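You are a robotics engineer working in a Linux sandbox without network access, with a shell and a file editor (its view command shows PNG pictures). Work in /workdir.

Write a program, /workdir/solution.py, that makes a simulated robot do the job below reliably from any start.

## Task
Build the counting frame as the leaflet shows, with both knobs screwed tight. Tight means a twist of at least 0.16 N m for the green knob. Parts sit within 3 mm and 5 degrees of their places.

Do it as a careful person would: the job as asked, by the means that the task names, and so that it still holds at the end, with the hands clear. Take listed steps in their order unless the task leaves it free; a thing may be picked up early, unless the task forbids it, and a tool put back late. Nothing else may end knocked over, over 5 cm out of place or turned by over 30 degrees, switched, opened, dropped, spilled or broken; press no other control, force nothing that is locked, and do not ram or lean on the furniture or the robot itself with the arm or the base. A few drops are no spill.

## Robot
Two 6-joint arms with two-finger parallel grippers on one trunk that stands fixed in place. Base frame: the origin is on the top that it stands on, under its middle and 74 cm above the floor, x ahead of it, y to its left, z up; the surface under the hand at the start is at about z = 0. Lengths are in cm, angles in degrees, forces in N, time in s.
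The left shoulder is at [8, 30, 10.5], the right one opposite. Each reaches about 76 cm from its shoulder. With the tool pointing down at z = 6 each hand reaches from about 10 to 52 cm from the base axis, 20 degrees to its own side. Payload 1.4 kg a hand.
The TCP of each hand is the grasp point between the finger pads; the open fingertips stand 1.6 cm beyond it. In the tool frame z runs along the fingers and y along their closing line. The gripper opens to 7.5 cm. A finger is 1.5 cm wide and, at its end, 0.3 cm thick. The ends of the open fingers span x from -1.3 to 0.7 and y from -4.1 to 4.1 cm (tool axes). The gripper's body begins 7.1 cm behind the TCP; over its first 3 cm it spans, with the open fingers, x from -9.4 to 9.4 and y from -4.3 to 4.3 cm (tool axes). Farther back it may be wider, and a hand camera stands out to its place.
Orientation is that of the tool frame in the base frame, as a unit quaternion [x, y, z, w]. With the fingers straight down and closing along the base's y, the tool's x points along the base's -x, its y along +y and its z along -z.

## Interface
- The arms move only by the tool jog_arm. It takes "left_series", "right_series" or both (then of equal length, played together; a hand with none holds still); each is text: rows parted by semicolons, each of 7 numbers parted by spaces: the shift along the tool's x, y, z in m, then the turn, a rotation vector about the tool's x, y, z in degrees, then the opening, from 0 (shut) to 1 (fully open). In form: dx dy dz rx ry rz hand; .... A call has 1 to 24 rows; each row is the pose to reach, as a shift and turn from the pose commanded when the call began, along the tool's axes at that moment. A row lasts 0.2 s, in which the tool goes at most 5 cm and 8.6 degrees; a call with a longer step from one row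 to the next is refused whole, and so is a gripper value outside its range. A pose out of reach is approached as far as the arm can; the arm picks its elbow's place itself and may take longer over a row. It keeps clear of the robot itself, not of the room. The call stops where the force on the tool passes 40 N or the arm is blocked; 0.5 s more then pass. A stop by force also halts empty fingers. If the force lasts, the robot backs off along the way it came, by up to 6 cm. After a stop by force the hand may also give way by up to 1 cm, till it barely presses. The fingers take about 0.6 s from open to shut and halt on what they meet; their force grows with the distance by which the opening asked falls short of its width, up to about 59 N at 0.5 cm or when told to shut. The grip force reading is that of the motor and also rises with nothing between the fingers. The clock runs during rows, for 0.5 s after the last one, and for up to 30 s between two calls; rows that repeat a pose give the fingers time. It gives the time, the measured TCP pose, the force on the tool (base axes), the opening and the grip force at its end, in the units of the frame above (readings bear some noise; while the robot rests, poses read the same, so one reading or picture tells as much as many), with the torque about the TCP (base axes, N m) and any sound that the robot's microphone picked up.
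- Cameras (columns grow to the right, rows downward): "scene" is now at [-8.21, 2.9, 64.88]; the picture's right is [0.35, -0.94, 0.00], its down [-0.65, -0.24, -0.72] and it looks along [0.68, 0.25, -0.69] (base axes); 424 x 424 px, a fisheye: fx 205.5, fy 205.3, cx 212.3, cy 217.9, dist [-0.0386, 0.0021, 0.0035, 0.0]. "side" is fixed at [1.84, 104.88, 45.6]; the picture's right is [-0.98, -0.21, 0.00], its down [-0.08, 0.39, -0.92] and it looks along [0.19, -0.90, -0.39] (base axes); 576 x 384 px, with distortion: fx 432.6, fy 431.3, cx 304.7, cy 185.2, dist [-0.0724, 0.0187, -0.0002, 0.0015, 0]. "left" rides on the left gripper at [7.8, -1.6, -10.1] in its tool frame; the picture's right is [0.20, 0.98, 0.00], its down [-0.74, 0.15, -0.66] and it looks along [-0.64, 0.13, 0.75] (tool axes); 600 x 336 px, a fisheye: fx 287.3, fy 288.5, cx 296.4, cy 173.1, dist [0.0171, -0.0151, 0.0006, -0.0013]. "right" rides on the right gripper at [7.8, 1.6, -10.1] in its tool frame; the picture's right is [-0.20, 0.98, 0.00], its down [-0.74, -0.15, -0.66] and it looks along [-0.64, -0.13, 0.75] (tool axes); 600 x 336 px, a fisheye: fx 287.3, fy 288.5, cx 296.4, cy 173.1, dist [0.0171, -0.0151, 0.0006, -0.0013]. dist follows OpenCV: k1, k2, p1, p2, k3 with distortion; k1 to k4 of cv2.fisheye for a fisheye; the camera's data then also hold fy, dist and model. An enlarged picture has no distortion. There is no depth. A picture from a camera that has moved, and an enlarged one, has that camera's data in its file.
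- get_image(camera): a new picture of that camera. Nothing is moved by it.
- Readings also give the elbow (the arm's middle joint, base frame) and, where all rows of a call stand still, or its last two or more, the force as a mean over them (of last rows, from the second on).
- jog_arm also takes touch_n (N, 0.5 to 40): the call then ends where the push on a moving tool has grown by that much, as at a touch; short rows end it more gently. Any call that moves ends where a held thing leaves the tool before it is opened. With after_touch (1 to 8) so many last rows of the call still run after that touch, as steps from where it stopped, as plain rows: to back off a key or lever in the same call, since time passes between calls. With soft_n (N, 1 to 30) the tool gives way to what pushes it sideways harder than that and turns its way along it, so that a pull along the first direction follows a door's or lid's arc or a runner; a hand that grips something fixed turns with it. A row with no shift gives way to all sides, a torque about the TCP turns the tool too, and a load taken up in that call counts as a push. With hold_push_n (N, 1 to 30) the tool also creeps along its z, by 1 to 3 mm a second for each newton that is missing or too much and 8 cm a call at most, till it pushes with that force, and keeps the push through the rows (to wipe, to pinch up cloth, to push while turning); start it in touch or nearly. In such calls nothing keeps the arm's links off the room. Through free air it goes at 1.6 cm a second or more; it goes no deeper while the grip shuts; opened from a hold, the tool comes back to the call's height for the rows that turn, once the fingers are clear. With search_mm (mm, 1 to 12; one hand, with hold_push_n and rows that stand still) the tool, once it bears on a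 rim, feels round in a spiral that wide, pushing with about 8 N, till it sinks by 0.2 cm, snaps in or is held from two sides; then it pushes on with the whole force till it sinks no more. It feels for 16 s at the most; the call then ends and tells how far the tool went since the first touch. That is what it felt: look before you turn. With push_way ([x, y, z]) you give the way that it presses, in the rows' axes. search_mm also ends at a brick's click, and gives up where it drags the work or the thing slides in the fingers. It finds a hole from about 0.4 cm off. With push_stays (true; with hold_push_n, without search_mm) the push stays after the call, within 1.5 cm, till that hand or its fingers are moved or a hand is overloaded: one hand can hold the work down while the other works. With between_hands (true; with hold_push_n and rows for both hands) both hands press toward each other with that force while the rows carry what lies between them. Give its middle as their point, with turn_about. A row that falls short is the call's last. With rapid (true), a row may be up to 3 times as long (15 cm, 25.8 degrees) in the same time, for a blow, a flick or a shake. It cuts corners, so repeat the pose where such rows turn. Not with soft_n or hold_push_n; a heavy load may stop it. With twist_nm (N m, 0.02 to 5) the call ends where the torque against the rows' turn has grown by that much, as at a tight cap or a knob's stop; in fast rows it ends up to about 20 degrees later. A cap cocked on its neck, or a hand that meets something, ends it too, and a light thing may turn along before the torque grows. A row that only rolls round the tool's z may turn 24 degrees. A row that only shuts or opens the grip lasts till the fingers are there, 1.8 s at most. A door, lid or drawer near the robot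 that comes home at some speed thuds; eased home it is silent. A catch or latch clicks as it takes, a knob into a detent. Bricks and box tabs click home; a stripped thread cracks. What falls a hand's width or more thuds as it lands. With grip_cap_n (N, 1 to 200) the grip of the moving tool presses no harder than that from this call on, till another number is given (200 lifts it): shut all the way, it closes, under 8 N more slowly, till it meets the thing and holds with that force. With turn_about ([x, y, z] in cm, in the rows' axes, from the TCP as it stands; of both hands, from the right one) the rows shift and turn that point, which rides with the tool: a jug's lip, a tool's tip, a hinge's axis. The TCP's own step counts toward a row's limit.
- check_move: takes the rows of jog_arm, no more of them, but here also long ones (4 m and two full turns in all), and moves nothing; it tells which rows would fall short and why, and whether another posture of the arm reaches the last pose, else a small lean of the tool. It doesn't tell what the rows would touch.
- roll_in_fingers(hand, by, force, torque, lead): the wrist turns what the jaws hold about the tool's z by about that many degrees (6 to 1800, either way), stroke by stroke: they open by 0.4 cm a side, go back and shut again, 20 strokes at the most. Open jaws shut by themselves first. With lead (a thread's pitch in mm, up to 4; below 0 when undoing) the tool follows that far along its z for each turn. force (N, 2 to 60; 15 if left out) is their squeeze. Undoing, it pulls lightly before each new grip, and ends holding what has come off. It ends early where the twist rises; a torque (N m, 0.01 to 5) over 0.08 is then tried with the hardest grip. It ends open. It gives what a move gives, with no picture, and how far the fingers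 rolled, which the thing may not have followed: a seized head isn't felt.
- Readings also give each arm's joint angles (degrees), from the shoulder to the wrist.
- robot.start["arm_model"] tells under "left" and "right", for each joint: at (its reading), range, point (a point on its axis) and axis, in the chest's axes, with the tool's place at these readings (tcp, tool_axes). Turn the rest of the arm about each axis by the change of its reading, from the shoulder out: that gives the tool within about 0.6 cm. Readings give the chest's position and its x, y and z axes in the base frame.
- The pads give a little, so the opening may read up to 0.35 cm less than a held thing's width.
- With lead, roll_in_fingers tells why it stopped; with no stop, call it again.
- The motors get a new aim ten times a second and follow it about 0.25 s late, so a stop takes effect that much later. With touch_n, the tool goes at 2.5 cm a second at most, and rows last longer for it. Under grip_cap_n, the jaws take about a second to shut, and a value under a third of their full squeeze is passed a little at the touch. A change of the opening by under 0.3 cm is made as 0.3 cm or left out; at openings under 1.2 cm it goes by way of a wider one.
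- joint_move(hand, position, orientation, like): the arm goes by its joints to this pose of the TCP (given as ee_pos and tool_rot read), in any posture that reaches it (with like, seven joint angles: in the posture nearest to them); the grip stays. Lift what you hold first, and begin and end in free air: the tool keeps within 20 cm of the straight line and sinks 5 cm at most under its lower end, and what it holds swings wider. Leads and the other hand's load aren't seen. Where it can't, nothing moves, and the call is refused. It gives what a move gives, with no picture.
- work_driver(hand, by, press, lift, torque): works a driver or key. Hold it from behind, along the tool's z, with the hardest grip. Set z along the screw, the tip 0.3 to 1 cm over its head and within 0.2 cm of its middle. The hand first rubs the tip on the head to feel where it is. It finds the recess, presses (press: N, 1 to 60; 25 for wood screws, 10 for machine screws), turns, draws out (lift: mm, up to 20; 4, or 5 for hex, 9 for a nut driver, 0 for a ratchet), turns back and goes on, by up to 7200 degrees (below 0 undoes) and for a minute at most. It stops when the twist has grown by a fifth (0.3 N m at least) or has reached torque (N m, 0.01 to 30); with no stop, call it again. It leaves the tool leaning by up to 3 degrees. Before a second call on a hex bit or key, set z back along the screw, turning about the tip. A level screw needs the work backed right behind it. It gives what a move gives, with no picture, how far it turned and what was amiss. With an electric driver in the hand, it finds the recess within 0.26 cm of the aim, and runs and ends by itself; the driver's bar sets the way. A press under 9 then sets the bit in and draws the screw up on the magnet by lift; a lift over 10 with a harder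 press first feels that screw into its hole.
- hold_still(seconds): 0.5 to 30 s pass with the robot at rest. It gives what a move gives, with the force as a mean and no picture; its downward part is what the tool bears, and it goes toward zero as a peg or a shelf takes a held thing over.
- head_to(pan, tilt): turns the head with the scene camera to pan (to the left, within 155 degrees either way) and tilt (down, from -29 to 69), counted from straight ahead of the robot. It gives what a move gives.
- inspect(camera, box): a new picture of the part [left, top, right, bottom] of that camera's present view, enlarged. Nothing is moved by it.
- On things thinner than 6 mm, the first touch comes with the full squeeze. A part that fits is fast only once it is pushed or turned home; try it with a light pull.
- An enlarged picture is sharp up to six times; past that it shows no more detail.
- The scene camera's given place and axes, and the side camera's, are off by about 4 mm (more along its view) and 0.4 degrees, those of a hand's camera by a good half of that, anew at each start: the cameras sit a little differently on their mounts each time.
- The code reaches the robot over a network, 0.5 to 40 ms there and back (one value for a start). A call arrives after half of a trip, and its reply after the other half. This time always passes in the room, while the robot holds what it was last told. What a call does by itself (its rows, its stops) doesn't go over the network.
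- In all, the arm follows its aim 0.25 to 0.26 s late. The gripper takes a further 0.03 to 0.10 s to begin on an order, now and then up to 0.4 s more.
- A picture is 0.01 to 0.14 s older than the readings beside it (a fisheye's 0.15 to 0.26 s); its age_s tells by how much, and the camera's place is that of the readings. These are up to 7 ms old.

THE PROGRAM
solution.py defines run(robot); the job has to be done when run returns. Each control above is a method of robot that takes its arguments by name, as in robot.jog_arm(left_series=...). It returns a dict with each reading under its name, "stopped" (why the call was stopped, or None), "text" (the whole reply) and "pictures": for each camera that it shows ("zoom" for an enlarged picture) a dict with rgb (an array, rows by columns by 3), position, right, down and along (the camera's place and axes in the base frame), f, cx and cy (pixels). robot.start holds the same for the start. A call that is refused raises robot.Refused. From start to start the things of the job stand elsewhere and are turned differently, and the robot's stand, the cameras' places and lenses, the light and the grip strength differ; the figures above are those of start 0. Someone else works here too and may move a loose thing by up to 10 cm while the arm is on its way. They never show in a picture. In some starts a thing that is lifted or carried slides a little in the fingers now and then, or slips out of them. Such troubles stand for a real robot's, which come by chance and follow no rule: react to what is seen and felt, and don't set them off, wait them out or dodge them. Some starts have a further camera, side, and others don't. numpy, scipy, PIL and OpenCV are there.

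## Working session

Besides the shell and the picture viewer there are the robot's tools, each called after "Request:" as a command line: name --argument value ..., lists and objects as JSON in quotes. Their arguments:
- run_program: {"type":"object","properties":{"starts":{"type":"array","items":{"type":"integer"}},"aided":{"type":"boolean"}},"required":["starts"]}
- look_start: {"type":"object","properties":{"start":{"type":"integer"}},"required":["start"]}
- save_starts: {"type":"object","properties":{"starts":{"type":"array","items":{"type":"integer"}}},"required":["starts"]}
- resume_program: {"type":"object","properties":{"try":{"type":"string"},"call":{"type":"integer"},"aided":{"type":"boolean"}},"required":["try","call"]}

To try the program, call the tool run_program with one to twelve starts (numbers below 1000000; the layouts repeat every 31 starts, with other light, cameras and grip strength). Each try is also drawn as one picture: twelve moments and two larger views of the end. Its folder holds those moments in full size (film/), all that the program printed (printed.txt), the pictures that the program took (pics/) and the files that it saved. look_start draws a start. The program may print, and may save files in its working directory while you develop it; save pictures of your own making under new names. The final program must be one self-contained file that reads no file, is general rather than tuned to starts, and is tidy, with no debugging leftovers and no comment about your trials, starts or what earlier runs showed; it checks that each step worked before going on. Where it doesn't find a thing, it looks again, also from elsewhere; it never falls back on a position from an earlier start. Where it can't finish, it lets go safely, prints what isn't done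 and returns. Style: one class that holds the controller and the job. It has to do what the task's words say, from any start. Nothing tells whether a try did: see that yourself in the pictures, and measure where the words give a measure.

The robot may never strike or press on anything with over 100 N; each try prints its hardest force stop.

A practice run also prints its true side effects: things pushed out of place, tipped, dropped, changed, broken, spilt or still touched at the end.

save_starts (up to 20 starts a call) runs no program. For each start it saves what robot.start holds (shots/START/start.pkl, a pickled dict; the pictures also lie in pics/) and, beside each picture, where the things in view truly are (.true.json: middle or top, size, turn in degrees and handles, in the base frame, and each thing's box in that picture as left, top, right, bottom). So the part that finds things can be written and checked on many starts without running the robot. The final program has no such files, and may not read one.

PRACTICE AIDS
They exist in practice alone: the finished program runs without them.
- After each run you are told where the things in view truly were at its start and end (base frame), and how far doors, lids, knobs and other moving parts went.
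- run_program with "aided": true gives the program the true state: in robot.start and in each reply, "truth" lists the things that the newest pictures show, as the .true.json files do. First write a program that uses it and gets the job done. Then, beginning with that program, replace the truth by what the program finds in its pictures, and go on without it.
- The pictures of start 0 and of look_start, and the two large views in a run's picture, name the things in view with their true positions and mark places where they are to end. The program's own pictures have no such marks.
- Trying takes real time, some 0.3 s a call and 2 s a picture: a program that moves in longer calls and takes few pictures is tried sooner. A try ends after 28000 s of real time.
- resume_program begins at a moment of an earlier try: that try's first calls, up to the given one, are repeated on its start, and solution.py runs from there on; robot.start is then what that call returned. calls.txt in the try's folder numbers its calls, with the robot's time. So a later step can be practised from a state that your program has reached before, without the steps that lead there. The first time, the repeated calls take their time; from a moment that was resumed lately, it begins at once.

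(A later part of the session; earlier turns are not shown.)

```bash
cd /workdir; cat src/f_handle.py
```

```text
    # ---- Choosing grips ------------------------------------------------------------------

    def rate(self, hand, poses, opening, ignore):
        """The cost of each row of tool poses, by reach, room and ease. Infinite where it cannot be done."""
        shoulder = self.arms[hand]['points'][0]
        offset = poses[:, 0, :3, 3] - shoulder
        roll = (heading(poses[:, 0, :3, 1]) - 90 - heading(offset) + 180) % 360 - 180
        costs = np.where((np.abs(roll) < 125) & (np.linalg.norm(offset, axis=1) < 70), (roll / 70) ** 2, np.inf)
        for snag in self.arms[hand]['snags']:
            costs += 4 * np.exp(-np.sum(((poses[:, 0] - snag) * [4, 4, 4, 0.25]) ** 2, axis=(1, 2)))
        margins, gaps = np.full(len(poses), 99.0), np.full(len(poses), 99.0)
        for column in range(poses.shape[1]):
            open_ = np.flatnonzero(np.isfinite(costs))
            if not len(open_):
                return costs
            angles, margin = self.solve(hand, poses[open_, column])
            margins[open_] = np.minimum(margins[open_], margin)
            gaps[open_] = np.minimum(gaps[open_], self.clearance(hand, angles, opening, None, ignore, alone=True))
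            costs[(margins < 0) | (gaps < 0.1)] = np.inf
        return costs + 2 * np.exp(-np.maximum(margins, 0) / 4) + 4 * np.exp(-np.maximum(gaps, 0) / 0.5)

    def holds(self, hand, kind, frame, grips, name=None):
        """For each grip, the best tool pose that holds a part at a pose and lifts it from there, and its cost."""
        tools = frame @ upright([0, 0, 0], np.array(HANDLING[kind]['spins'], float)) @ grips[:, None]
        rows = np.stack([tools, pose(LIFT * UP) @ tools, tools @ pose([0, 0, -3])], 2)
        costs = self.rate(hand, rows.reshape(-1, 3, 4, 4), HANDLING[kind]['opening'], (name, 'table', 'tray'))
        costs = costs.reshape(tools.shape[:2])
        return tools[np.arange(len(tools)), costs.argmin(1)], costs.min(1)

    def options(self, kind, frame, name=None):
        """The tool poses and the costs of holding a part at a pose, by hand and grip."""
        tools, costs = zip(*(self.holds(hand, kind, frame, HANDLING[kind]['grips'], name) for hand in HANDS))
        return np.array(tools), np.array(costs)

    @staticmethod
    def cheapest(kind, costs):
        """The hand and the grip that cost least, as an index, and that cost. Upright and central grips are liked."""
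        grips = HANDLING[kind]['grips']
        tilts = np.degrees(np.arccos(-grips[:, 2, 2]))
        costs = costs + ((tilts - 14) / 25) ** 2 + 0.2 * np.abs(carry(grips, SEAT)[:, 0])
        index = np.unravel_index(costs.argmin(), costs.shape)
        return index, costs[index]

    def arc(self, hand, point, grip, name=None):
        """The longest clockwise run of azimuths through which a hand can turn a knob at a point."""
        azimuths = heading(point - self.arms[hand]['points'][0]) + np.arange(108, -109, -6)
        tools = upright(point, azimuths) @ grip
        rows = np.stack([tools, pose(1.8 * UP) @ tools], 1)
        free = np.flatnonzero(np.isfinite(self.rate(hand, rows, HANDLING['knob']['opening'], (name,))))
        return azimuths[max(np.split(free, np.flatnonzero(np.diff(free) > 1) + 1), key=len)]

    def arc_costs(self, point, name=None):
        """The costs of turning a knob at a point, by hand and grip."""
        sizes = np.array([[len(self.arc(hand, point, grip, name)) if grip[2, 2] > -0.95 and grip[0, 2] > 0 else 0
                           for grip in HANDLING['knob']['grips']] for hand in HANDS])
        return np.where(sizes > 10, (20 / np.maximum(sizes, 1)) ** 2 - 0.5, np.inf)

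    def room(self, name, frames):
        """How far a thing's footprint would be from all else on the table, at each of some poses."""
        part = SHAPES[self.things[name]['kind']][0]
        spans = [np.linspace(-half, half, int(half) + 2) for half in part['half'][:2]]
        points = carry(frames, lattice(*spans, [0])) * [1, 1, 0] + 0.2 * UP
        return np.min([self.distance(frame, solid_, points).min(1) for other, frame, solid_ in self.placed_solids()
                       if other != name and self.things[other]['parent'] is None], axis=0)

    def free_spots(self, name):
        """Poses on the bare table for a part, those handiest for both arms first."""
        kind = self.things[name]['kind']
        places = lattice(np.arange(12, 46, 3), np.arange(-39, 40, 3), [-SHAPES[kind][0]['points'][:, 2].min()])
        yaws = np.arange(0.0, 180, 20) if kind == 'rail' else np.zeros(1)
        spots = upright(np.repeat(places, len(yaws), 0), np.tile(yaws, len(places)))
        radii = np.array([np.linalg.norm(spots[:, :2, 3] - self.arms[hand]['points'][0, :2], axis=1) for hand in HANDS])
        gaps = self.room(name, spots)
        order = np.argsort(np.hypot(*(radii - 30)) - 2 * np.minimum(gaps, 5) + 4 * self.random.random(len(spots)))
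        return spots[order[gaps[order] > 1.5]]

    # ---- Handling ------------------------------------------------------------------------

    def park(self, hand):
        posture = WAITING if self.arms[hand]['held'] else PARKED
        if np.abs(self.true_angles(hand) - posture).max() > 10:
            self.travel(hand, posture)

    def look(self, hand, points=None):
        """Updates the filter from a hand's camera and then, enlarged round some points, from it and the head's."""
        self.track(self.picture(hand))
        if points is not None:
            self.track(self.picture(hand, points))
            self.track(self.head_view(points))

    def poise(self, hand, aim, height, spots, within):
        """Lines the hand up at a height over a tool pose, so that the shoulder alone will lower it there.

        The pose is asked of aim after each look; spots are the points of the tool's frame that must be in line.
        Returns the shoulder's angle at that pose and the TCP's way for a degree of it.
        """
        for looks in range(5):
            posture = self.line(hand, aim(), 5)[-1]
            points = carry(self.where(hand), spots)
            lever = np.linalg.norm(self.levers(hand, self.where(hand)[:3, 3])[1])
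            raised = posture - SHOULDER * height / lever
            if looks == 4 or looks and self.astray(hand, posture, points) < 1.5 * within:
                return posture[1], lever
            if not looks or np.abs(raised - self.true_angles(hand)).max() > 0.8:
                self.follow(hand, self.subdivide(hand, [self.true_angles(hand), raised], 0.8))
            self.settle(hand, posture, carry(self.where(hand), spots), within)
            self.look(hand, (carry(aim(), spots)[:, None] + [[3, 3, 3], [-3, -3, -3]]).reshape(-1, 3))

    def true_up(self, hand, goal, within):
        """Brings the fingers, which have come close to a tool pose, to within some distance of it."""
        posture, seat = self.line(hand, goal, 5)[-1], [carry(goal, SEAT)]
        if self.astray(hand, posture, seat) > within:
            self.settle(hand, posture, seat, 0.7 * within)
        if abs(posture[1] - self.true_angles(hand)[1]) * np.linalg.norm(self.levers(hand, seat[0])[1]) > within:
            self.nod(hand, posture[1])
        if np.linalg.norm(carry(self.where(hand), SEAT) - seat[0]) > 0.75:
            raise RuntimeError(f'the {hand} hand does not get to {seat[0].round(1)}')

    def approach(self, hand, name, tool):
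        """Sets the open fingers round a thing, with the tool at a pose that follows the thing's estimate."""
        kind = self.things[name]['kind']
        self.park(HANDS[hand == 'left'])
        self.arms[hand]['opening'] = HANDLING[kind]['opening']
        grip = inverse(self.where(name)) @ tool
        mark = 'base' if self.things[name]['parent'] == 'base' else name

        def aim(back):
            return self.where(name) @ grip @ pose(-back * UP)

        self.travel(hand, aim(4.5))
        self.watch(hand, mark)
        self.glide(hand, aim(2))
        self.watch(hand, mark)
        self.glide(hand, aim(0), 0.6)
        self.true_up(hand, aim(0), 0.18)

    def shut(self, hand, name):
        width = HANDLING[self.things[name]['kind']]['width']
        self.set_opening(hand, 0)
        if abs(self.width(hand) - width) > 0.15 + 0.1 * width:
            raise RuntimeError(f'the {hand} hand has not got hold of the {name}')

    def take(self, hand, name, tool):
        """Grips a part with the tool at a pose, and lifts it."""
        kind = self.things[name]['kind']
        if kind == 'rod':
            self.loosen(name, [0.2, 0.2, 0, 2, 2, 0], self.where(name) @ pose(ROD_LENGTH / 2 * UP))
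        self.approach(hand, name, tool)
        self.look(hand)
        self.shut(hand, name)
        self.arms[hand].update(held=name, origin=self.where(name))
        self.attach(name, hand)
        # The fingers centre what they shut on.
        seat = self.where(hand) @ pose(SEAT)
        spot = carry(inverse(self.where(name)), seat[:3, 3]) * UP
        self.loosen(name, [0.05, 0.5, 0.1, 2, 1, 2], seat)
        offsets = {'rod': ([0, 0, 0], [0, 0, -10]), 'rail': ([-10, 0, 0], [10, 0, 0], [0, 0, -5])}
        for offset in offsets.get(kind, ([0, 0, 0],)):
            self.pin(name, spot + offset, hand, [0, 0, 0], [FREE, 0.05 + 0.01 * np.linalg.norm(offset), FREE])
        if kind == 'rod':
            self.draw_out(hand, name)
        else:
            self.glide(hand, pose(LIFT * UP) @ self.where(hand), 0.6)
        self.watch(hand, name)

    def draw_out(self, hand, name):
        """Lifts a gripped rod out of the holder. It is stood upright first, since a leaning rod jams."""
        foot = self.arms[hand]['origin'][:3, 3]
        frame = self.where(name)
        tool = pose(foot, turn(np.degrees(np.cross(frame[:3, 2], UP))) @ frame[:3, :3]) @ inverse(self.things[name]['pose'])
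        self.glide(hand, tool, 0.2)
        self.glide(hand, pose(LIFT * UP) @ tool, 0.4)
        if self.rods_risen(self.picture(hand)):
            self.glide(hand, tool, 0.4)
            self.release(hand)
            raise RuntimeError(f'the {name} sticks in the holder')

    def rods_risen(self, view):
        """Tells whether the rods that should stand in the holder reach higher than they did."""
        camera, fits = self.where(view['eye'] + ' eye'), []
        for rod in self.loose('rod'):
            if self.things[rod]['parent'] is None:
                axis = carry(self.where(rod), np.outer(ROD_LENGTH + np.linspace(0.8, 1.8, 6), UP))
                across = unit(np.cross(axis[0] - camera[:3, 3], UP))
                pixels = self.project(view, camera, axis + np.linspace(-1.5, 1.5, 11)[:, None, None] * across)
                wood = self.sample(self.paint_map(view, 'wood'), pixels).mean(1)
                fits.append(wood[3:-3].max() - wood[[0, -1]].max())
        return len(fits) > 0 and np.mean(fits) > 0.65

    def tool_for(self, hand, goal, plan):
        """The tool pose that gives the held part a pose; the part may turn about its z to suit the planned tool pose."""
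        kind, local = self.load(hand)
        spin = heading(plan[:3, 1]) - heading((goal @ inverse(local))[:3, 1])
        return goal @ upright([0, 0, 0], 180 * round(spin / 180) if kind == 'rail' else spin) @ inverse(local)

    def best_put(self, hand, goal):
        """The best tool pose for giving the held part a pose, or None."""
        kind, local = self.load(hand)
        tools, costs = self.holds(hand, kind, goal, inverse(local)[None])
        return tools[0] if np.isfinite(costs[0]) else None

    def release(self, hand):
        name = self.arms[hand]['held']
        self.attach(name, None)
        self.arms[hand].update(held=None, engaged=False)
        self.set_opening(hand, HANDLING[self.things[name]['kind']]['opening'])

    def back_off(self, hand):
        self.glide(hand, self.where(hand) @ pose([0, 0, -3]))

    def set_down(self, hand, spots):
        """Stands the held part on the first of some spots that the hand can reach."""
        name = self.arms[hand]['held']
        for spot in spots[:60]:
            plan = self.best_put(hand, spot)
            if plan is not None:
                break
        else:
            raise RuntimeError(f'there is no place to set the {name} down')
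        self.travel(hand, pose(LIFT * UP) @ plan)
        self.watch(hand, name)
        self.glide(hand, self.tool_for(hand, pose(-0.1 * UP) @ spot, plan), 0.4)
        self.release(hand)
        frame = self.where(name)
        self.put(name, self.things[name]['kind'], upright([*frame[:2, 3], spot[2, 3]], heading(frame[:3, 0])),
                 [0.3, 0.3, 0.03, 0, 0, 1])
        self.back_off(hand)
        self.look(hand)

    def put_back(self, hand):
        """Stands the held part where it was taken from, or else on the bare table."""
        self.set_down(hand, [self.arms[hand]['origin'], *self.free_spots(self.arms[hand]['held'])])

    def fetch(self, names, put_costs):
        """Gets one of some like parts into a hand with a grip that suits its place. Returns that hand.

        The costs at the place are given by hand and grip. If no hand can do it all, the part goes by way of the table.
        """
        if not names:
            raise RuntimeError('a part is missing')
        for hand, arm in self.arms.items():
            if arm['held'] in names:
                return hand
        kind = self.things[names[0]]['kind']
        put_costs = put_costs + self.setbacks * self.random.random(put_costs.shape)     # to try other grips
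        takes = [self.options(kind, self.where(name), name) for name in names]
        choices = [self.cheapest(kind, costs + put_costs) for _, costs in takes]
        i = np.argmin([cost for _, cost in choices])
        index, cost = choices[i]
        if np.isfinite(cost):
            self.take(HANDS[index[0]], names[i], takes[i][0][index])
            return HANDS[index[0]]
        i = np.argmin([costs.min() for _, costs in takes])
        if kind != 'rod' and np.isfinite(put_costs.min() + takes[i][1].min()):
            for spot in self.free_spots(names[i])[:60]:
                between = self.options(kind, spot, names[i])[1]
                index, cost = self.cheapest(kind, takes[i][1] + between)
                if np.isfinite(cost) and self.cheapest(kind, between + put_costs)[1] < put_costs.min() + 3:
                    self.take(HANDS[index[0]], names[i], takes[i][0][index])
                    self.set_down(HANDS[index[0]], [spot])
                    return self.fetch([names[i]], put_costs)
        raise RuntimeError(f'no hand can bring the {names[i]} to its place')

    def enter(self, hand, goal, plan, spots, press):
        """Sets the held part onto or into its mate, which it first touches at the pose that goal gives.

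        From there press takes over, with what poise has returned, and tells whether the part has gone in.
        """
        name = self.arms[hand]['held']
        if plan is None:
            raise RuntimeError(f'the {hand} hand cannot bring the {name} to its place')
        offset = np.zeros(3)

        def aim():
            return pose(offset) @ self.tool_for(hand, goal(), plan)

        self.park(HANDS[hand == 'left'])
        self.travel(hand, pose(1.8 * UP) @ aim())
        self.watch(hand, name, 'base')
        # The hand's camera judges distance least well, so further tries lie nearer to it and farther from it.
        ahead = unit((self.where(hand + ' eye') - self.where(hand))[:3, 3] * [1, 1, 0])
        aside = np.cross(UP, ahead)
        for offset in (0 * ahead, 0 * ahead, 0.22 * ahead, -0.22 * ahead, 0.22 * aside, -0.22 * aside):
            lowering = self.poise(hand, aim, 0.9, carry(self.things[name]['pose'], spots), 0.06)
            self.arms[hand]['engaged'] = True
            if press(*lowering):
                return
            self.glide(hand, pose((aim()[2, 3] + 1.2 - self.where(hand)[2, 3]) * UP) @ self.where(hand), 0.4)
            self.arms[hand]['engaged'] = False
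            self.watch(hand, name, 'base')
        raise RuntimeError(f'the {name} does not go in')

    def slide_in(self, hand, goal, depth, spots):
        """Enters the held part at the pose that goal gives, and lowers it from there by a depth."""
        name, plan = self.arms[hand]['held'], self.best_put(hand, pose(-depth * UP) @ goal())

        def press(angle, lever):
            if self.nod(hand, angle + 1.0 / lever) > 0.6:
                return False
            self.glide(hand, self.tool_for(hand, pose(-(depth + 0.2) * UP) @ goal(), plan), 0.3)
            self.look(hand)
            return self.where(name)[2, 3] < goal()[2, 3] - depth + 0.45

        self.enter(hand, goal, plan, spots, press)
```

```bash
cd /workdir; cat src/h_job.py; cat harness.py
```

```text
    # ---- The steps -----------------------------------------------------------------------

    def on_base(self, x, z):
        return self.where('base') @ pose([x, 0, z])

    def seat(self, hand, x, z):
        """Lets go of the held part, which is now on the base. Returns its name."""
        name = self.arms[hand]['held']
        self.release(hand)
        self.put_on_base(name, self.things[name]['kind'], x, z)
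        self.loosen('base', CREEP)
        return name

    def leave(self, hand, name):
        """Backs off from a part and makes sure that it is in its place."""
        self.back_off(hand)
        if not self.shows(self.picture(hand), name) and not self.shows(self.head_view(self.corners('base')), name):
            raise RuntimeError(f'the {name} is not seen in its place')

    def share_rods(self, holes):
        """The least cost of taking the loose rods to some holes, and the rod that then goes to the first."""
        takes = {rod: self.options('rod', self.where(rod), rod)[1] for rod in self.loose('rod')}
        puts = [self.options('rod', self.on_base(x, HOLE_FLOOR))[1] for x in holes]
        return min((np.mean([min(self.cheapest('rod', takes[rod] + put)[1], 99) for rod, put in zip(order, puts)]), order[0])
                   for order in permutations(takes))

    def empty_holes(self):
        return [x for kind, x, _ in self.vacant() if kind == 'rod']

    def fit_rod(self, _, x, z):
        rods = self.loose('rod')
        if rods and not self.carrying():
            rods = [self.share_rods(self.empty_holes())[1]]
        hand = self.fetch(rods, self.options('rod', self.on_base(x, z))[1])
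        self.slide_in(hand, lambda: self.on_base(x, PLATE_TOP), PLATE_TOP - z, [[0, 0, 0]])
        self.leave(hand, self.seat(hand, x, z))

    def thread_bead(self, colour, x, z):
        rod = self.fitted('rod', x=x)[0]

        def on_top():
            return pose(carry(self.where(rod), [0, 0, ROD_LENGTH + BEAD_HEIGHT / 2]))

        hand = self.fetch(self.loose(colour), self.options(colour, pose(-THREADED * UP) @ on_top())[1])
        self.slide_in(hand, on_top, THREADED, [[0, 0, -BEAD_HEIGHT / 2]])
        self.loosen(rod, HANDLING['rod']['play'])
        self.leave(hand, self.seat(hand, x, z))

    def fit_rail(self, _, x, z):
        hand = self.fetch(self.loose('rail'), self.options('rail', self.on_base(x, z))[1])
        self.slide_in(hand, lambda: self.on_base(x, STUD_TOP), STUD_TOP - z, [[-POST_X, 0, 0], [POST_X, 0, 0]])
        self.leave(hand, self.seat(hand, x, z))

    def swing(self, hand, point, grip, azimuths, **options):
        """Turns the hand about the vertical through a point."""
        self.follow(hand, self.solve(hand, upright(point, azimuths) @ grip)[0], **options)

    def start_knob(self, _, x, z):
        hand = self.fetch(self.loose('knob'), self.arc_costs(self.on_base(x, KNOB_SEATED)[:3, 3]))
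        name = self.arms[hand]['held']
        grip = inverse(self.things[name]['pose'])
        grip = upright([0, 0, 0], 90 - heading(grip[:3, 1])) @ grip
        azimuths = self.arc(hand, self.on_base(x, z)[:3, 3], grip)

        def touching():
            return self.on_base(x, STUD_TOP + KNOB_HEIGHT / 2)

        def screw_on(angle, lever):
            self.nod(hand, angle + 0.4 / lever)
            point = touching()[:3, 3]
            self.swing(hand, point - 0.5 * UP, grip, azimuths[3:], push=3)
            self.watch(hand, name, 'base')
            if self.where(name)[2, 3] < point[2] - 0.28:
                return True
            self.swing(hand, point + 0.5 * UP, grip, np.append(azimuths[-1], azimuths[::-1]))      # and farther back
            return False

        plan = upright(touching()[:3, 3], azimuths[2]) @ grip if len(azimuths) > 8 else None
        self.enter(hand, touching, plan, [[0, 0, -KNOB_HEIGHT / 2]], screw_on)
        point = self.where(name)[:3, 3]
        self.swing(hand, point, grip, azimuths[-1:])
        self.seat(hand, x, point[2])
        self.turned[x] = azimuths[2] - azimuths[-1]
        self.swing(hand, point, grip, azimuths[:len(azimuths) // 2:-1])
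        self.leave(hand, name)

    def wind(self, hand, x, grip, azimuths, idle):
        """Turns the gripped knob through one stroke, or till it is tight. Returns the azimuth at which it has ended.

        The hand bears down, so that the table holds the base. Near the seat it goes in steps and reads the twist
        after each, against the readings in idle, to which it adds.
        """
        name = self.fitted('knob', x=x)[0]
        point, azimuth = self.where(name)[:3, 3], azimuths[0]
        while x not in self.tight and azimuth > azimuths[-1] + 5:
            free = THREAD_ANGLE - 70 - self.turned[x]
            angle = min(azimuth - azimuths[-1], 9 if idle[-1] > np.median(idle) + 0.08 else max(free, 18))
            part = azimuth - np.linspace(0, angle, int(angle / 6.5) + 2)[1:]
            try:
                self.swing(hand, point, grip, part, **(dict(push=6, twist_nm=0.4) if angle > 25 else dict(push=10)))
            except RuntimeError:
                self.turned[x] = max(self.turned[x], THREAD_ANGLE - 70)     # it may have met its seat
                raise
            azimuth, self.turned[x] = part[-1], self.turned[x] + angle
            idle.append(self.reading[hand + '_torque'][2])
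            if idle[-1] > np.median(idle) + TIGHT and idle[-2] > np.median(idle) + TIGHT / 2:
                self.tight.add(x)
        self.swing(hand, point, grip, [azimuth])
        self.set_opening(hand, HANDLING['knob']['opening'])
        sunk = THREAD_PITCH * (azimuths[0] - azimuth) / 360
        self.things[name]['pose'] = pose([x, 0, max(self.things[name]['pose'][2, 3] - sunk, KNOB_SEATED)])
        self.loosen(name, [0, 0, 0.02, 0, 0, 0])
        return azimuth

    def tighten(self, x):
        name = self.fitted('knob', x=x)[0]

        def centre():
            return self.where(name)[:3, 3]

        def swing_to(goal):
            self.swing(hand, centre(), grip, np.linspace(azimuth, goal, int(abs(goal - azimuth) / 7.5) + 2)[1:], ease=True)
            self.watch(hand, 'base')

        (side, choice), cost = self.cheapest('knob', 5 * self.arc_costs(centre(), name))
        if not np.isfinite(cost):
            raise RuntimeError(f'no hand can turn the {name}')
        hand, grip = HANDS[side], HANDLING['knob']['grips'][choice]
        azimuths = self.arc(hand, centre(), grip, name)
        azimuth, idle = np.median(azimuths), [0.12] * 3
        self.approach(hand, name, upright(centre(), azimuth) @ grip)
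        while x not in self.tight and self.turned[x] < 1.6 * THREAD_ANGLE:
            azimuths = self.arc(hand, centre(), grip, name)
            if len(azimuths) < 7:
                raise RuntimeError(f'the {hand} hand has no room to turn the {name}')
            swing_to(azimuths[0])
            self.true_up(hand, upright(centre(), azimuths[0]) @ grip, 0.3)
            self.shut(hand, name)
            azimuth = self.wind(hand, x, grip, azimuths, idle)
        swing_to(np.median(azimuths))
        self.back_off(hand)
        if x not in self.tight:
            raise RuntimeError(f'the {name} does not get tight')

    # ---- The job -------------------------------------------------------------------------

    def steps_left(self):
        """What is still to be done, in order: a description, a method and its arguments for each step."""
        methods = dict(rod=self.fit_rod, rail=self.fit_rail, knob=self.start_knob)
        return ([(f'a {kind} bead' if kind in COLOURS else f'a {kind}', methods.get(kind, self.thread_bead), kind, x, z)
                 for kind, x, z in self.vacant()]
                + [('tightening a knob', self.tighten, x) for x in self.turned if x not in self.tight])

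    def toil(self):
        """The cost of the hardest fitting still to come, with the base where it stands."""
        def costs():
            for x in (-POST_X, POST_X):
                yield self.cheapest('knob', self.arc_costs(self.on_base(x, KNOB_SEATED)[:3, 3]))[1]
            yield self.cheapest('rail', self.options('rail', self.on_base(0, POST_TOP))[1])[1]
            for colour, count, x in ROWS:
                if len(self.fitted(colour)) < count:
                    yield self.cheapest(colour, self.options(colour, self.on_base(x, HOLE_FLOOR + ROD_LENGTH - 0.4))[1])[1]
            if self.empty_holes() and self.loose('rod'):
                yield self.share_rods(self.empty_holes())[0]

        worst = 0
        for cost in costs():
            worst = max(worst, cost)
            if worst > 20:
                break
        return worst

    def shift_base(self):
        """Slides the base by one of its posts to a nearby place at which the arms can do the work, if they cannot here."""
        here, start = self.toil(), self.where('base')
        if here < 4:
            return
        moves = lattice(range(-12, 13, 2), range(-12, 13, 2), range(-45, 46, 15))
        parts, grips = np.linspace(0, 1, 9)[:, None], HANDLING['base']['grips']
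        best, tried = (here, None), 0
        for dx, dy, yaw in moves[np.argsort(np.linalg.norm(moves * [1, 1, 0.2], axis=1))]:
            frames = pose(start[:3, 3] + parts * [dx, dy, 0], turn(parts * yaw * UP) @ start[:3, :3])
            gaps = self.room('base', frames)
            if gaps[-1] < 1.5 or gaps.min() < min(gaps[0], 1.2) - 0.2:
                continue
            self.things['base']['pose'] = frames[-1]
            toil = self.toil()
            self.things['base']['pose'] = start
            if toil < best[0]:
                rows = np.concatenate([frames[::2] @ grips[:, None], start @ grips[:, None] @ pose([0, 0, -4.5])], 1)
                costs = np.array([self.rate(hand, rows, HANDLING['base']['opening'], ('base',)) for hand in HANDS])
                if np.isfinite(costs.min()):
                    best = (toil, (frames, *np.unravel_index(costs.argmin(), costs.shape)))
            tried += 1
            if best[0] < 2.3 + tried / 100 or tried > 200:
                break
        if best[1] is None:
            return
        frames, side, choice = best[1]
        hand = HANDS[side]
        self.approach(hand, 'base', start @ grips[choice])
        self.shut(hand, 'base')
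        tools = frames @ inverse(start) @ self.where(hand)
        self.follow(hand, self.subdivide(hand, list(self.solve(hand, tools, self.true_angles(hand))[0]), 0.8))
        self.put('base', 'base', frames[-1] @ inverse(start) @ self.where('base'), [0.5, 0.5, 0, 0, 0, 3])
        self.set_opening(hand, HANDLING['base']['opening'])
        self.back_off(hand)
        self.survey()

    def rise(self, hand):
        """Lifts a hand straight up from among the things, leaning it outward as far as the wrist needs."""
        frame = self.where(hand)
        outward = np.cross(unit((frame[:3, 3] - self.arms[hand]['points'][0]) * [1, 1, 0]), UP)
        for height, tilt in ((18, 10), (24, 24)):
            self.glide(hand, pose([*frame[:2, 3], height], turn(tilt * outward) @ frame[:3, :3]), 1.5)

    def withdraw(self, hand):
        """Gets a hand clear of what it was working on. It keeps a part that it carries, unless that is on the base."""
        arm = self.arms[hand]
        if np.abs(self.true_angles(hand) - PARKED).max() < 10:
            return
        if arm['engaged']:
            self.release(hand)
        if not arm['held'] and arm['opening'] < 1:
            self.set_opening(hand, min(self.width(hand) + 2, FULL_OPENING))
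        for goal in (pose(LIFT * UP) @ self.where(hand), self.where(hand) @ pose([0, 0, -3]))[::1 if arm['held'] else -1]:
            if self.solve(hand, goal, self.true_angles(hand))[1][0] > -2:
                self.glide(hand, goal)
                return

    def take_stock(self):
        """Draws the hands back and looks at everything anew. After a second setback, a held part is put back first."""
        for hand, arm in self.arms.items():
            self.withdraw(hand)
            if self.setbacks > 1 and arm['held'] and self.load(hand)[0] != 'rod':
                self.put_back(hand)
        self.survey()
        if not self.fitted('rail') and not self.carrying():
            self.shift_base()

    def attempt(self, action, *arguments):
        """Does something and tells whether it has worked."""
        try:
            action(*arguments)
            return True
        except (RuntimeError, np.linalg.LinAlgError, self.robot.Refused) as trouble:
            print(f'Setback: {trouble}.')
            return False

    def work(self):
        """Takes the steps in turn. It takes stock at first, after each setback and at the end."""
        surveyed = False
        for _ in range(60):
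            if self.setbacks > 5:
                return
            if not surveyed:
                worked = surveyed = self.attempt(self.take_stock)
                if worked and not self.steps_left():
                    return
            else:
                worked = self.attempt(*self.steps_left()[0][1:])
                surveyed = worked and bool(self.steps_left())
                if worked:
                    self.setbacks = 0
            self.setbacks += not worked

    def build(self):
        for hand in HANDS:
            self.track(self.picture(hand), [hand + ' finger+', hand + ' finger-'])
            self.attempt(self.rise, hand)
        self.work()
        self.finish()

    def finish(self):
        """Lets go of what is still held, takes the hands away and tells how the job stands."""
        for hand, arm in self.arms.items():
            self.attempt(self.withdraw, hand)
            if arm['held']:
                self.attempt(self.put_back, hand)
            self.attempt(self.park, hand)
        left = [description for description, *_ in self.steps_left()]
        print('Not done: ' + ', '.join(left) + '.' if left else 'The counting frame is built.')
"""development aids: logging, truth, overlays"""
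import sys, time, pickle, json, os
sys.path.insert(0,'/workdir')
from core import *
import core
np.set_printoptions(precision=2,suppress=True,linewidth=170)
class Link:
    def __init__(s,robot):
        s._r=robot; s.start=robot.start; s.Refused=robot.Refused; s.n=0; s.log=[]; s.truth=robot.start.get('truth'); s.t=0
    def __getattr__(s,name):
        def call(**k):
            t0=time.time(); r=getattr(s._r,name)(**k); s.n+=1; r['real']=time.time()-t0; r['wall']=time.time()
            if r.get('truth'): s.truth=r['truth']
            s.t=r.get('t',s.t)
            s.log.append((s.n,name,k,{a:b for a,b in r.items() if a not in('pictures',)}))
            if name in('jog_arm','joint_move','roll_in_fingers'):
                extra=[l for l in r['text'].split('\n') if not l.startswith(('left_','right_','chest','head','t:','truth')) and 'allow a turn' not in l and 'stops so far' not in l and 'mean' not in l]
                if extra or r['stopped']: print(f'  [{s.n}] !!',r['stopped'],extra)
            return r
        return call
class Dev(FrameBuilder):
    shots=True
    def __init__(s,robot,resume=None):
        link=robot if isinstance(robot,Link) else Link(robot)
        if resume:
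            d=pickle.load(open(resume,'rb')); link.n=d.pop('_n'); s.__dict__.update(d); s.robot=link; s.turned={-9.8:0,9.8:0}|s.turned; s.__dict__.setdefault('setbacks',0); [(a.setdefault('engaged',False),a.setdefault('snags',[])) for a in s.arms.values()]
        else: super().__init__(link)
    def checkpoint(s,tag):
        d={k:v for k,v in s.__dict__.items() if k!='robot'}; d['_n']=s.robot.n
        pickle.dump(d,open(f'ck_{s.robot.n}.pkl','wb')); print(f'== {tag}: call {s.robot.n} t={s.robot.t}')
    def save(s): pickle.dump(s.robot.log,open('log.pkl','wb'))
    def overlay(s,view,names=None):
        im=np.clip(view['rgb'][:,:,::-1],0,255).astype(np.uint8).copy()
        e=s.outline(view,names or [n for n in s.things if n in s.slots])
        for u in s.project(view,s.where(view['eye']+' eye'),e['points']): cv2.circle(im,tuple(int(x) for x in np.round(u*8)),6,(255,0,255),-1,cv2.LINE_AA,3)
        return im
    def track(s,view,names=None,**k):
        if getattr(s,'dump',False):
            pickle.dump({k:v for k,v in s.__dict__.items() if k!='robot'}|{'_n':s.robot.n,'_names':names,'_view':{k:(v.astype(np.uint8) if k=='rgb' else v) for k,v in view.items() if k in('rgb','eye','given','focal','centre','fisheye')}},open(f'tr_{s.robot.n:04d}.pkl','wb'))
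        r=super().track(view,names,**k)
        if s.shots: cv2.imwrite(f'ov_{s.robot.n:04d}_{view["eye"]}.jpg',s.overlay(view,names),[1,88])
        return r
    def from_truth(s,tr,noise=0):
        cnt={}; rods=[]; beads=[]
        for t in tr:
            n=t['name']; c=np.array(t['centre'],float); y=t['yaw']
            if 'base' in n: s.put('base','base',upright([c[0],c[1],0],y),[.1,.1,0,0,0,.5])
            elif 'rail' in n: s.put('rail','rail',upright([c[0],c[1],0],y),[.1,.1,0,0,0,.5])
            elif 'tray' in n: pass
            elif 'rod' in n: rods.append((c,y))
            else:
                k='knob' if 'knob' in n else n.split()[0]; cnt[k]=cnt.get(k,0)+1
                s.put(f'{k} {cnt[k]}',k,upright(c),[.1,.1,0,0,0,0])
                if k!='knob': beads.append((c,y))
        if beads: m=np.mean([c for c,y in beads],0); s.put('tray','tray',upright([m[0],m[1],0],beads[0][1]),[0]*6)
        m=np.mean([c for c,y in rods],0); s.put('holder','holder',upright([m[0],m[1],0],heading(rods[-1][0]-rods[0][0])),[0]*6)
        for i,(c,y) in enumerate(rods): s.put(f'rod {i+1}','rod',upright([c[0],c[1],.5]),[.3,.3,0,2,2,0])
    def true_of(s,name):
        w=s.where(name); kind=s.things[name]['kind']; key={'base':'base','rail':'rail','rod':'rod','knob':'knob'}.get(kind,kind)
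        c=carry(w,{'base':[0,0,9.3],'rail':[0,0,.85],'rod':[0,0,8]}.get(kind,[0,0,0]))
        ts=[t for t in s.robot.truth or [] if key in t['name']]
        if not ts: return None
        t=min(ts,key=lambda t:np.linalg.norm(c-t['centre']))
        return f"{name}: true {t['centre']} yaw {t['yaw']} tilt {t['tilt']} | est-true {c-t['centre']} lean {lean(w):.1f}"

class T(Dev):
    """prints what happens"""
    focus='base'; t0=time.time(); allswings=False; skip=()
    def steps_left(s): return [x for x in super().steps_left() if not any(k in x[0] for k in s.skip)]
    def say(s,*a): print(f'  [{s.robot.n}]',*a,flush=True)
    def truth_of(s,name):
        if name not in s.things: return ''
        r=s.true_of(name); return r or ''
    def track(s,view,names=None):
        a={n:s.where(n)[:3,3] for n in(s.focus,'base') if n in s.things}
        sup=super().track(view,names)
        s.say('see',view['eye'],f'f{view["focal"][0]:.0f}',' '.join(f'{k}:{v[0]:.2f}/{v[1]}'+(f' {s.where(k)[:3,3]-a[k]}' if k in a else '') for k,v in sorted(sup.items()) if k in a or v[0]<.25 and v[1]>10))
        return sup
    def explain(s,views,names,scales):
        log=[]; a={n:s.where(n)[:3,3] for n in names}
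        def tr(view,_=None):
            r=FrameBuilder.track(s,view); log.append(' '.join(f'{r.get(n,(0,0))[0]:.2f}/{r.get(n,(0,0))[1]}' for n in names)); return r
        s.pre_dump(views[0],names); s.track=tr; r=None
        try: r=super().explain(views,names,scales); return r
        finally:
            del s.track; view=views[0]; cv2.imwrite(f'ov_{s.robot.n:04d}_{view["eye"]}.jpg',s.overlay(view),[1,88]); k=len(views)
            s.say('confirm',view['eye'],names,' | '.join(' + '.join(log[i:i+k]) for i in range(0,len(log),k)),*[s.where(n)[:3,3]-a[n] for n in names],'MOVED '+r[0] if r and r[0] else '')
    def pre_dump(s,view,doubts):
        if getattr(s,'dump',False): pickle.dump({k:v for k,v in s.__dict__.items() if k!='robot'}|{'_n':s.robot.n,'_doubts':doubts,'_view':{k:(v.astype(np.uint8) if k=='rgb' else v) for k,v in view.items() if k in('rgb','eye','given','focal','centre','fisheye')}},open(f'tr_{s.robot.n:04d}.pkl','wb'))
    def shows(s,view,name):
        r=s.track(view).get(name,(0,0)); s.say('shows',view['eye'],name,np.round(r,2)); return r[1]>=6 and r[0]>.3
    def err(s,hand,goal):
        w=s.where(hand); return f'{w[:3,3]-goal[:3,3]} rot {turn_vector(w[:3,:3]@goal[:3,:3].T).round(1)}'
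    def settle(s,hand,posture,points,within):
        n=s.robot.n; e=s.astray(hand,posture,points); super().settle(hand,posture,points,within); s.say(f'settle x{s.robot.n-n} {e:.2f} -> {s.astray(hand,posture,points):.2f}')
    def nod(s,hand,angle):
        r=super().nod(hand,angle); s.say(f'nod short {r:.2f} F',s.reading[hand+'_wrist_force'],s.truth_of(s.focus)); return r
    def glide(s,hand,goal,*a,**k):
        r=super().glide(hand,goal,*a,**k); s.say('glide',s.err(hand,goal),'F',s.reading[hand+'_wrist_force']); return r
    def travel(s,hand,goal):
        t=time.time(); super().travel(hand,goal); s.say('travel',hand,s.err(hand,goal) if np.ndim(goal)==2 else '',s.arms[hand]['angles'].round(),round(time.time()-t,1))
    def approach(s,hand,name,tool):
        s.focus=name; print('APPROACH',hand,name,tool[:3,3],'tilt',round(180-lean(tool))); super().approach(hand,name,tool); s.say('at',s.truth_of(name))
    def take(s,hand,name,tool):
        super().take(hand,name,tool); s.say('taken: width',s.width(hand),'grip',s.things[name]['pose'][:3,3],s.truth_of(name))
    def poise(s,hand,*a):
        r=super().poise(hand,*a); s.say('poised',s.truth_of(s.focus),'| base',s.truth_of('base').split('|')[-1]); return r
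    def swing(s,hand,point,grip,az,**k):
        r=super().swing(hand,point,grip,az,**k)
        if 'push' in k or s.allswings: s.say('swing',k.get('push'),round(s.turned.get(s.things[s.focus]['pose'][0,3],0)),r,np.round([az[0],az[-1]]),'M',s.reading[hand+'_torque'],'F',s.reading[hand+'_wrist_force'],f'z {s.where(s.focus)[2,3]:.2f}',s.truth_of(s.focus).split(': ')[-1],s.truth_of('base').split(': ')[-1].split('|')[0])
        return r
    def enter(s,hand,goal,plan,spots,press):
        n=[0]
        def p(*a): n[0]+=1; return press(*a)
        try: super().enter(hand,goal,plan,spots,p)
        finally:
            if n[0]>1: print('NOTE tries',n[0])
    def take_stock(s):
        if not s.__dict__.pop('resumed',False): super().take_stock()
    def survey(s):
        super().survey(); print('SURVEY wanting',s.wanting())
        for n in s.named(*HANDLING): print('    ',s.truth_of(n) or (n,s.where(n)[:3,3]))
    def step(s,f,*a):
        s.checkpoint(f'{f.__name__}{a} real {time.time()-s.t0:.0f}'); f(*a); print('  done',s.truth_of(s.focus))
    def fit_rod(s,*a): s.step(super().fit_rod,*a)
    def thread_bead(s,*a): s.step(super().thread_bead,*a)
    def fit_rail(s,*a): s.step(super().fit_rail,*a)
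    def start_knob(s,*a): s.step(super().start_knob,*a)
    def tighten(s,*a): s.step(super().tighten,*a)
    def shift_base(s,*a): s.step(super().shift_base,*a)
class Tee:
    def __init__(s): s.f=open('log.txt','w'); s.o=sys.stdout; s.buf=''; s.last=''
    def write(s,t):
        s.f.write(t); s.buf+=t
        while '\n' in s.buf:
            l,s.buf=s.buf.split('\n',1)
            if l.startswith('=='): s.last=l[3:].split(' real')[0]+' @'+l.split('call ')[-1].split()[0]
            if l.startswith(('Setback','Not done','The counting','real time','NOTE')) or '!!' in l and 'heard: thud' not in l: s.o.write(f'{l[:170]} [{s.last}]\n')
    def flush(s): s.f.flush()
def go(robot,resume=None,dump=False,skip=(),cls=None):
    sys.stdout=tee=Tee()
    d=(cls or T)(robot,resume=resume); d.dump=dump; d.skip=skip
    try:
        if resume: d.resumed=True; d.work(); d.finish()
        else: d.build()
    finally:
        d.save(); print('real time',round(time.time()-T.t0),'calls',d.robot.n,'t',d.robot.t); tee.flush(); sys.stdout=tee.o

def go_fresh(robot,start,dump=True,cls=None,turned=None):
    """resume an unlogged try: a new controller, from the saved start and the present readings"""
    link=Link(robot); now=robot.start; link.start=pickle.load(open(f'/workdir/shots/{start}/start.pkl','rb'))
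    d=(cls or T)(link); d.dump=dump; link.truth=now.get('truth')
    for h in HANDS: d.track(d.make_view(h,link.start['pictures'][h]),[h+' finger+',h+' finger-'])
    d.take_reading(now)
    for h,a in d.arms.items(): a['command']=d.read_pose(h); a['opening']=d.width(h)
    d.picture('scene')
    try:
        for h in HANDS: d.withdraw(h); d.park(h)
        d.turn_head([25,5,0]); d.picture('scene'); t=[t for t in link.truth if 'base' in t['name']][0]
        d.put('base','base',upright([*t['centre'][:2],0],t['yaw']),[.7,.7,0,0,0,2])
        for kind,x,z in PLACES: d.put_on_base(d.spare_name(kind),kind,x,z)
        d.take_stock(); d.turned.update(turned or {}); d.resumed=True; d.work(); d.finish()
    finally:
        d.save(); print('real time',round(time.time()-T.t0),'calls',d.robot.n,'t',d.robot.t)
```

```bash
cd /workdir; cat t56.py; echo ------; cat t57.py; echo ------; cat t52.py; echo -----; cat t32.py; echo ----; cat ed.py; cat build.sh final.sh; ls runs/039 | head -30; nproc
```

```text
from t32 import *
import re
from PIL import Image
def pic(f):
    d=json.load(open(f[:-4]+'.json')); d['rgb']=np.array(Image.open(f).convert('RGB')); return d
def survey_state(run):
    ck=sorted(glob.glob(run+'/ck_*.pkl'),key=lambda f:int(f.split('_')[-1][:-4]))[0]
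    d=pickle.load(open(ck,'rb')); b=Dev.__new__(Dev); b.__dict__.update(d); b.shots=False; b.dump=False
    for a in b.arms.values(): a.setdefault('snags',[])
    zs=sorted(glob.glob(run+'/pics/*_zoom.png'))[:6]; n=int(os.path.basename(zs[0])[:3])
    fs=[f'{run}/pics/{n-1:03d}_scene.png']+zs
    views=[b.make_view('scene',pic(f)) for f in fs]; b.head=views[0]['given']
    log=pickle.load(open(run+'/log.pkl','rb')); truth={}
    for e in log[:25]:
        for t in e[3].get('truth') or []: truth[t['name'],tuple(np.round(t['centre']))]=t
    return b,views,list(truth.values())
if __name__=='__main__':
    ims=[]
    for st in (25,20,8,18,22,21):
        b,views,tr=survey_state(f'runs/039_start{st}')
        c=np.mean([carry(b.where(r),[0,0,8]) for r in b.named('rod')],0)
        v=max(views[1:],key=lambda v:np.min(np.minimum(u:=b.project(v,b.where('scene eye'),c[None])[0],v['size']-u)))
        u=b.project(v,b.where('scene eye'),c[None])[0].astype(int); im=np.pad(b.overlay(v),((150,150),(150,150),(0,0)))
        ims.append(im[u[1]+150-110:u[1]+150+110,u[0]+150-110:u[0]+150+110]); print(v['focal'],v['size'])
    from mont import mont; mont(ims,3,520)
------
from t56 import *
import sys
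def test(cls,runs,show=False):
    E=[]; ims=[]
    for run in runs:
        b,views,tr=survey_state(run); b.__class__=cls
        tb=[t for t in tr if 'base' in t['name']][0]; eb=carry(b.where('base'),[0,0,9.3])-tb['centre']
        for n in b.named('rod','holder'): del b.things[n]
        b.tiles=views; b.find_things(views); b.place_stands()
        out=f'{run[5:]:12}'
        for n in b.named('rod'):
            c=carry(b.where(n),[0,0,8]); t=min([t for t in tr if 'rod' in t['name']],key=lambda t:np.linalg.norm(c-t['centre']))
            o=unit((c-b.head[:3,3])*[1,1,0]); e=c-t['centre']-eb; sd=b.doubt(n,'base',c)
            E.append((e@o,e@np.cross(UP,o),lean(b.where(n))-t['tilt'])); out+=f' | {E[-1][0]:5.2f} {E[-1][1]:5.2f} {t["tilt"]}/{lean(b.where(n)):.1f}'
        if show: print(out)
    E=np.array(E); print(cls.__name__,len(E),'mean',E.mean(0),'sd',E.std(0),'max',np.abs(E).max(0))
RUNS=sorted(glob.glob('runs/039_*')+[r for r in glob.glob('runs/036_*') if r[-2:] in('t5','t7','11')]+[r for r in glob.glob('runs/035_*') if r[-2:] in('12','14','15')])
if __name__=='__main__': test(Dev,RUNS,True)
------
from t32 import *
import re
ST=[lathe([(0.5, HOLDER_TOP-HOLDER_FLOOR+0.1), (0.5, ROD_LENGTH - 0.15), (0.35, ROD_LENGTH)], 'wood')]
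class C(Dev):
    def placed_solids(s):
        fr={n:s.where(n) for n in s.things}
        return [(n,fr[n],p) for n,t in s.things.items() for p in (ST if t['kind']=='rod' and t['parent'] is None else SHAPES[t['kind']])]
for run in sorted(glob.glob('runs/036_*')):
    L=open(run+'/log.txt').read()
    for m in re.finditer(r'\[(\d+)\] at (rod \d): true (\[.*?\]) yaw \S+ tilt (\d+)',L):
        n=int(m[1]); name=m[2]; c=np.array(eval(m[3]))
        fs=[f for f in sorted(glob.glob(run+'/tr_*.pkl')) if n-4<=int(f[-8:-4])<=n+1]
        out=f'{run[5:]} {n} tilt {m[4]}'
        for cls in (Dev,C):
            b,v=load(fs[-1]); b.__class__=cls
            b.loosen(name,[.5,.5,0,2.5,2.5,0])
            b.track(v); w=b.where(name); out+=f' | lean {lean(w):.1f} {np.degrees(w[:2,2]).round(1)} err {(carry(w,[0,0,8])-c)[:2]}'
        print(out)
        if n>150: break
-----
from harness import *
import glob
def load(f):
    d=pickle.load(open(f,'rb')); b=Dev.__new__(Dev); b.__dict__.update(d); b.shots=False; b.dump=False
    v=d['_view']; pic=dict(rgb=v['rgb'],right=v['given'][:3,0],down=v['given'][:3,1],along=v['given'][:3,2],position=v['given'][:3,3],f=v['focal'][0],fy=v['focal'][1],cx=v['centre'][0],cy=v['centre'][1])
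    if v['fisheye'] is not None: pic.update(model='fisheye',dist=v['fisheye'])
    return b,b.make_view(v['eye'],pic)
if __name__=='__main__':
  for n in (94,131,161,197,226,259,290,325,355,386,420,458,492,531,763):
    b,v=load(f'runs/022_start0/tr_{n:04d}.pkl')
    new=b.fitted()[-1]; ck=pickle.load(open(f'runs/022_start0/ck_{max(c for c in (57,94,131,161,197,226,259,290,325,355,386,420,458,492,725) if c<n)}.pkl','rb'))
    new=[k for k in b.fitted() if ck['things'][k]['parent']!='base'][0]
    s=b.snapshot(); sup=b.track(v); out=f'{n} {new} {np.round(sup.get(new,(0,0)),2)}'
    k=b.things[new]['kind']
    if k in COLOURS:
        b.restore(s); b.put('ph',k,pose([0,0,2.6])@b.things[new]['pose'],[.1,.1,.05,0,0,0],'base'); out+=f' phantom {np.round(b.track(v).get("ph",(0,0)),2)}'
    print(out)
----
def sub(f,a,b,n=1):
    f='/workdir/'+(f if '.' in f else [x for x in __import__('glob').glob('src/*.py') if x.startswith('src/'+f)][0])
    s=open(f).read(); assert s.count(a)>=1,(f,a); assert n==0 or s.count(a)==1,('many',f,a); open(f,'w').write(s.replace(a,b))
def between(f,a,b,new):
    f='/workdir/'+(f if '.' in f else [x for x in __import__('glob').glob('src/*.py') if x.startswith('src/'+f)][0])
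    s=open(f).read(); i=s.index(a); j=s.index(b,i) if b else len(s); open(f,'w').write(s[:i]+new+s[j:])
#!/bin/bash
cd /workdir; cat src/[a-y]_*.py > core.py; python3 -c "import core"
#!/bin/sh
cd /workdir; ./build.sh; cp core.py solution.py
printf '\n\ndef run(robot):\n    FrameBuilder(robot).build()\n' >> solution.py
python3 -c "import solution"; wc -l solution.py
2ls: cannot access 'runs/039': No such file or directory
```

```bash
cd /workdir; ./build.sh; time python3 t57.py; python3 t56.py
```

```text
035_start12  |  0.51  0.17 0/3.7 |  0.23  0.13 0/1.5 |  0.20  0.09 0/0.9
035_start14  |  0.37  0.27 3/1.6 |  0.52  0.25 0/1.2 |  0.26  0.03 0/0.7
035_start15  |  0.23  0.23 0/1.5 |  0.34  0.27 0/1.6 |  0.09  0.03 0/0.4
036_start11  |  0.06  0.17 0/0.2 |  0.16  0.16 0/0.6 |  1.20  0.13 0/1.3
036_start5   |  0.17  0.20 0/1.1 |  0.09  0.10 0/0.6 |  0.49  0.15 4/2.3
036_start7   |  0.12  0.20 0/0.4 |  0.20  0.25 0/0.4 |  0.27  0.25 0/0.6
039_start10  |  0.14  0.01 0/0.9 |  0.12 -0.05 0/0.5 | -0.03 -0.00 0/0.3
039_start13  |  0.18  0.09 0/0.3 |  0.09  0.02 0/0.2 |  0.21  0.03 0/0.3
039_start16  |  0.10 -0.09 0/0.6 |  0.02 -0.07 0/0.3
039_start18  |  0.41 -0.07 0/3.3 |  0.37 -0.11 0/2.6 |  0.59 -0.12 0/3.8
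039_start19  |  0.04  0.09 0/0.4 |  0.21  0.10 5/4.2 |  0.14  0.11 0/0.6
039_start2   |  0.56  0.25 4/1.2 |  0.24  0.24 4/2.8 |  0.49  0.30 4/0.6
039_start20  |  1.55 -0.04 0/0.2 | -0.19  0.05 0/0.3 |  0.68  0.06 0/1.9
039_start21  |  0.28  0.35 0/1.8 |  0.16  0.10 0/0.7 |  0.18 -0.01 0/1.4
039_start22  |  0.28  0.34 0/2.1 |  0.16  0.09 0/0.4 | -0.67  0.03 0/0.4
039_start23  |  0.08 -0.13 0/0.7 |  0.05  0.00 0/0.4 |  0.25  0.11 0/1.8
039_start25  |  0.42  0.06 0/2.0 |  0.75  0.15 0/1.0 | -0.21  0.11 0/2.6
039_start8   |  0.06  0.23 0/0.3 |  0.04  0.26 0/0.8 |  0.58  0.13 0/4.3
Dev 53 mean [0.26 0.11 0.8 ] sd [0.32 0.12 1.4 ] max [1.55 0.35 4.26]
[524.7 524.7] [424 424]
[517.6 517.6] [424 424]
[529. 529.] [424 424]
[526.4 526.4] [424 424]
[586.9 586.9] [424 424]
[532.8 532.8] [424 424]
real	0m29.254s
user	0m48.527s
sys	0m0.654s
```

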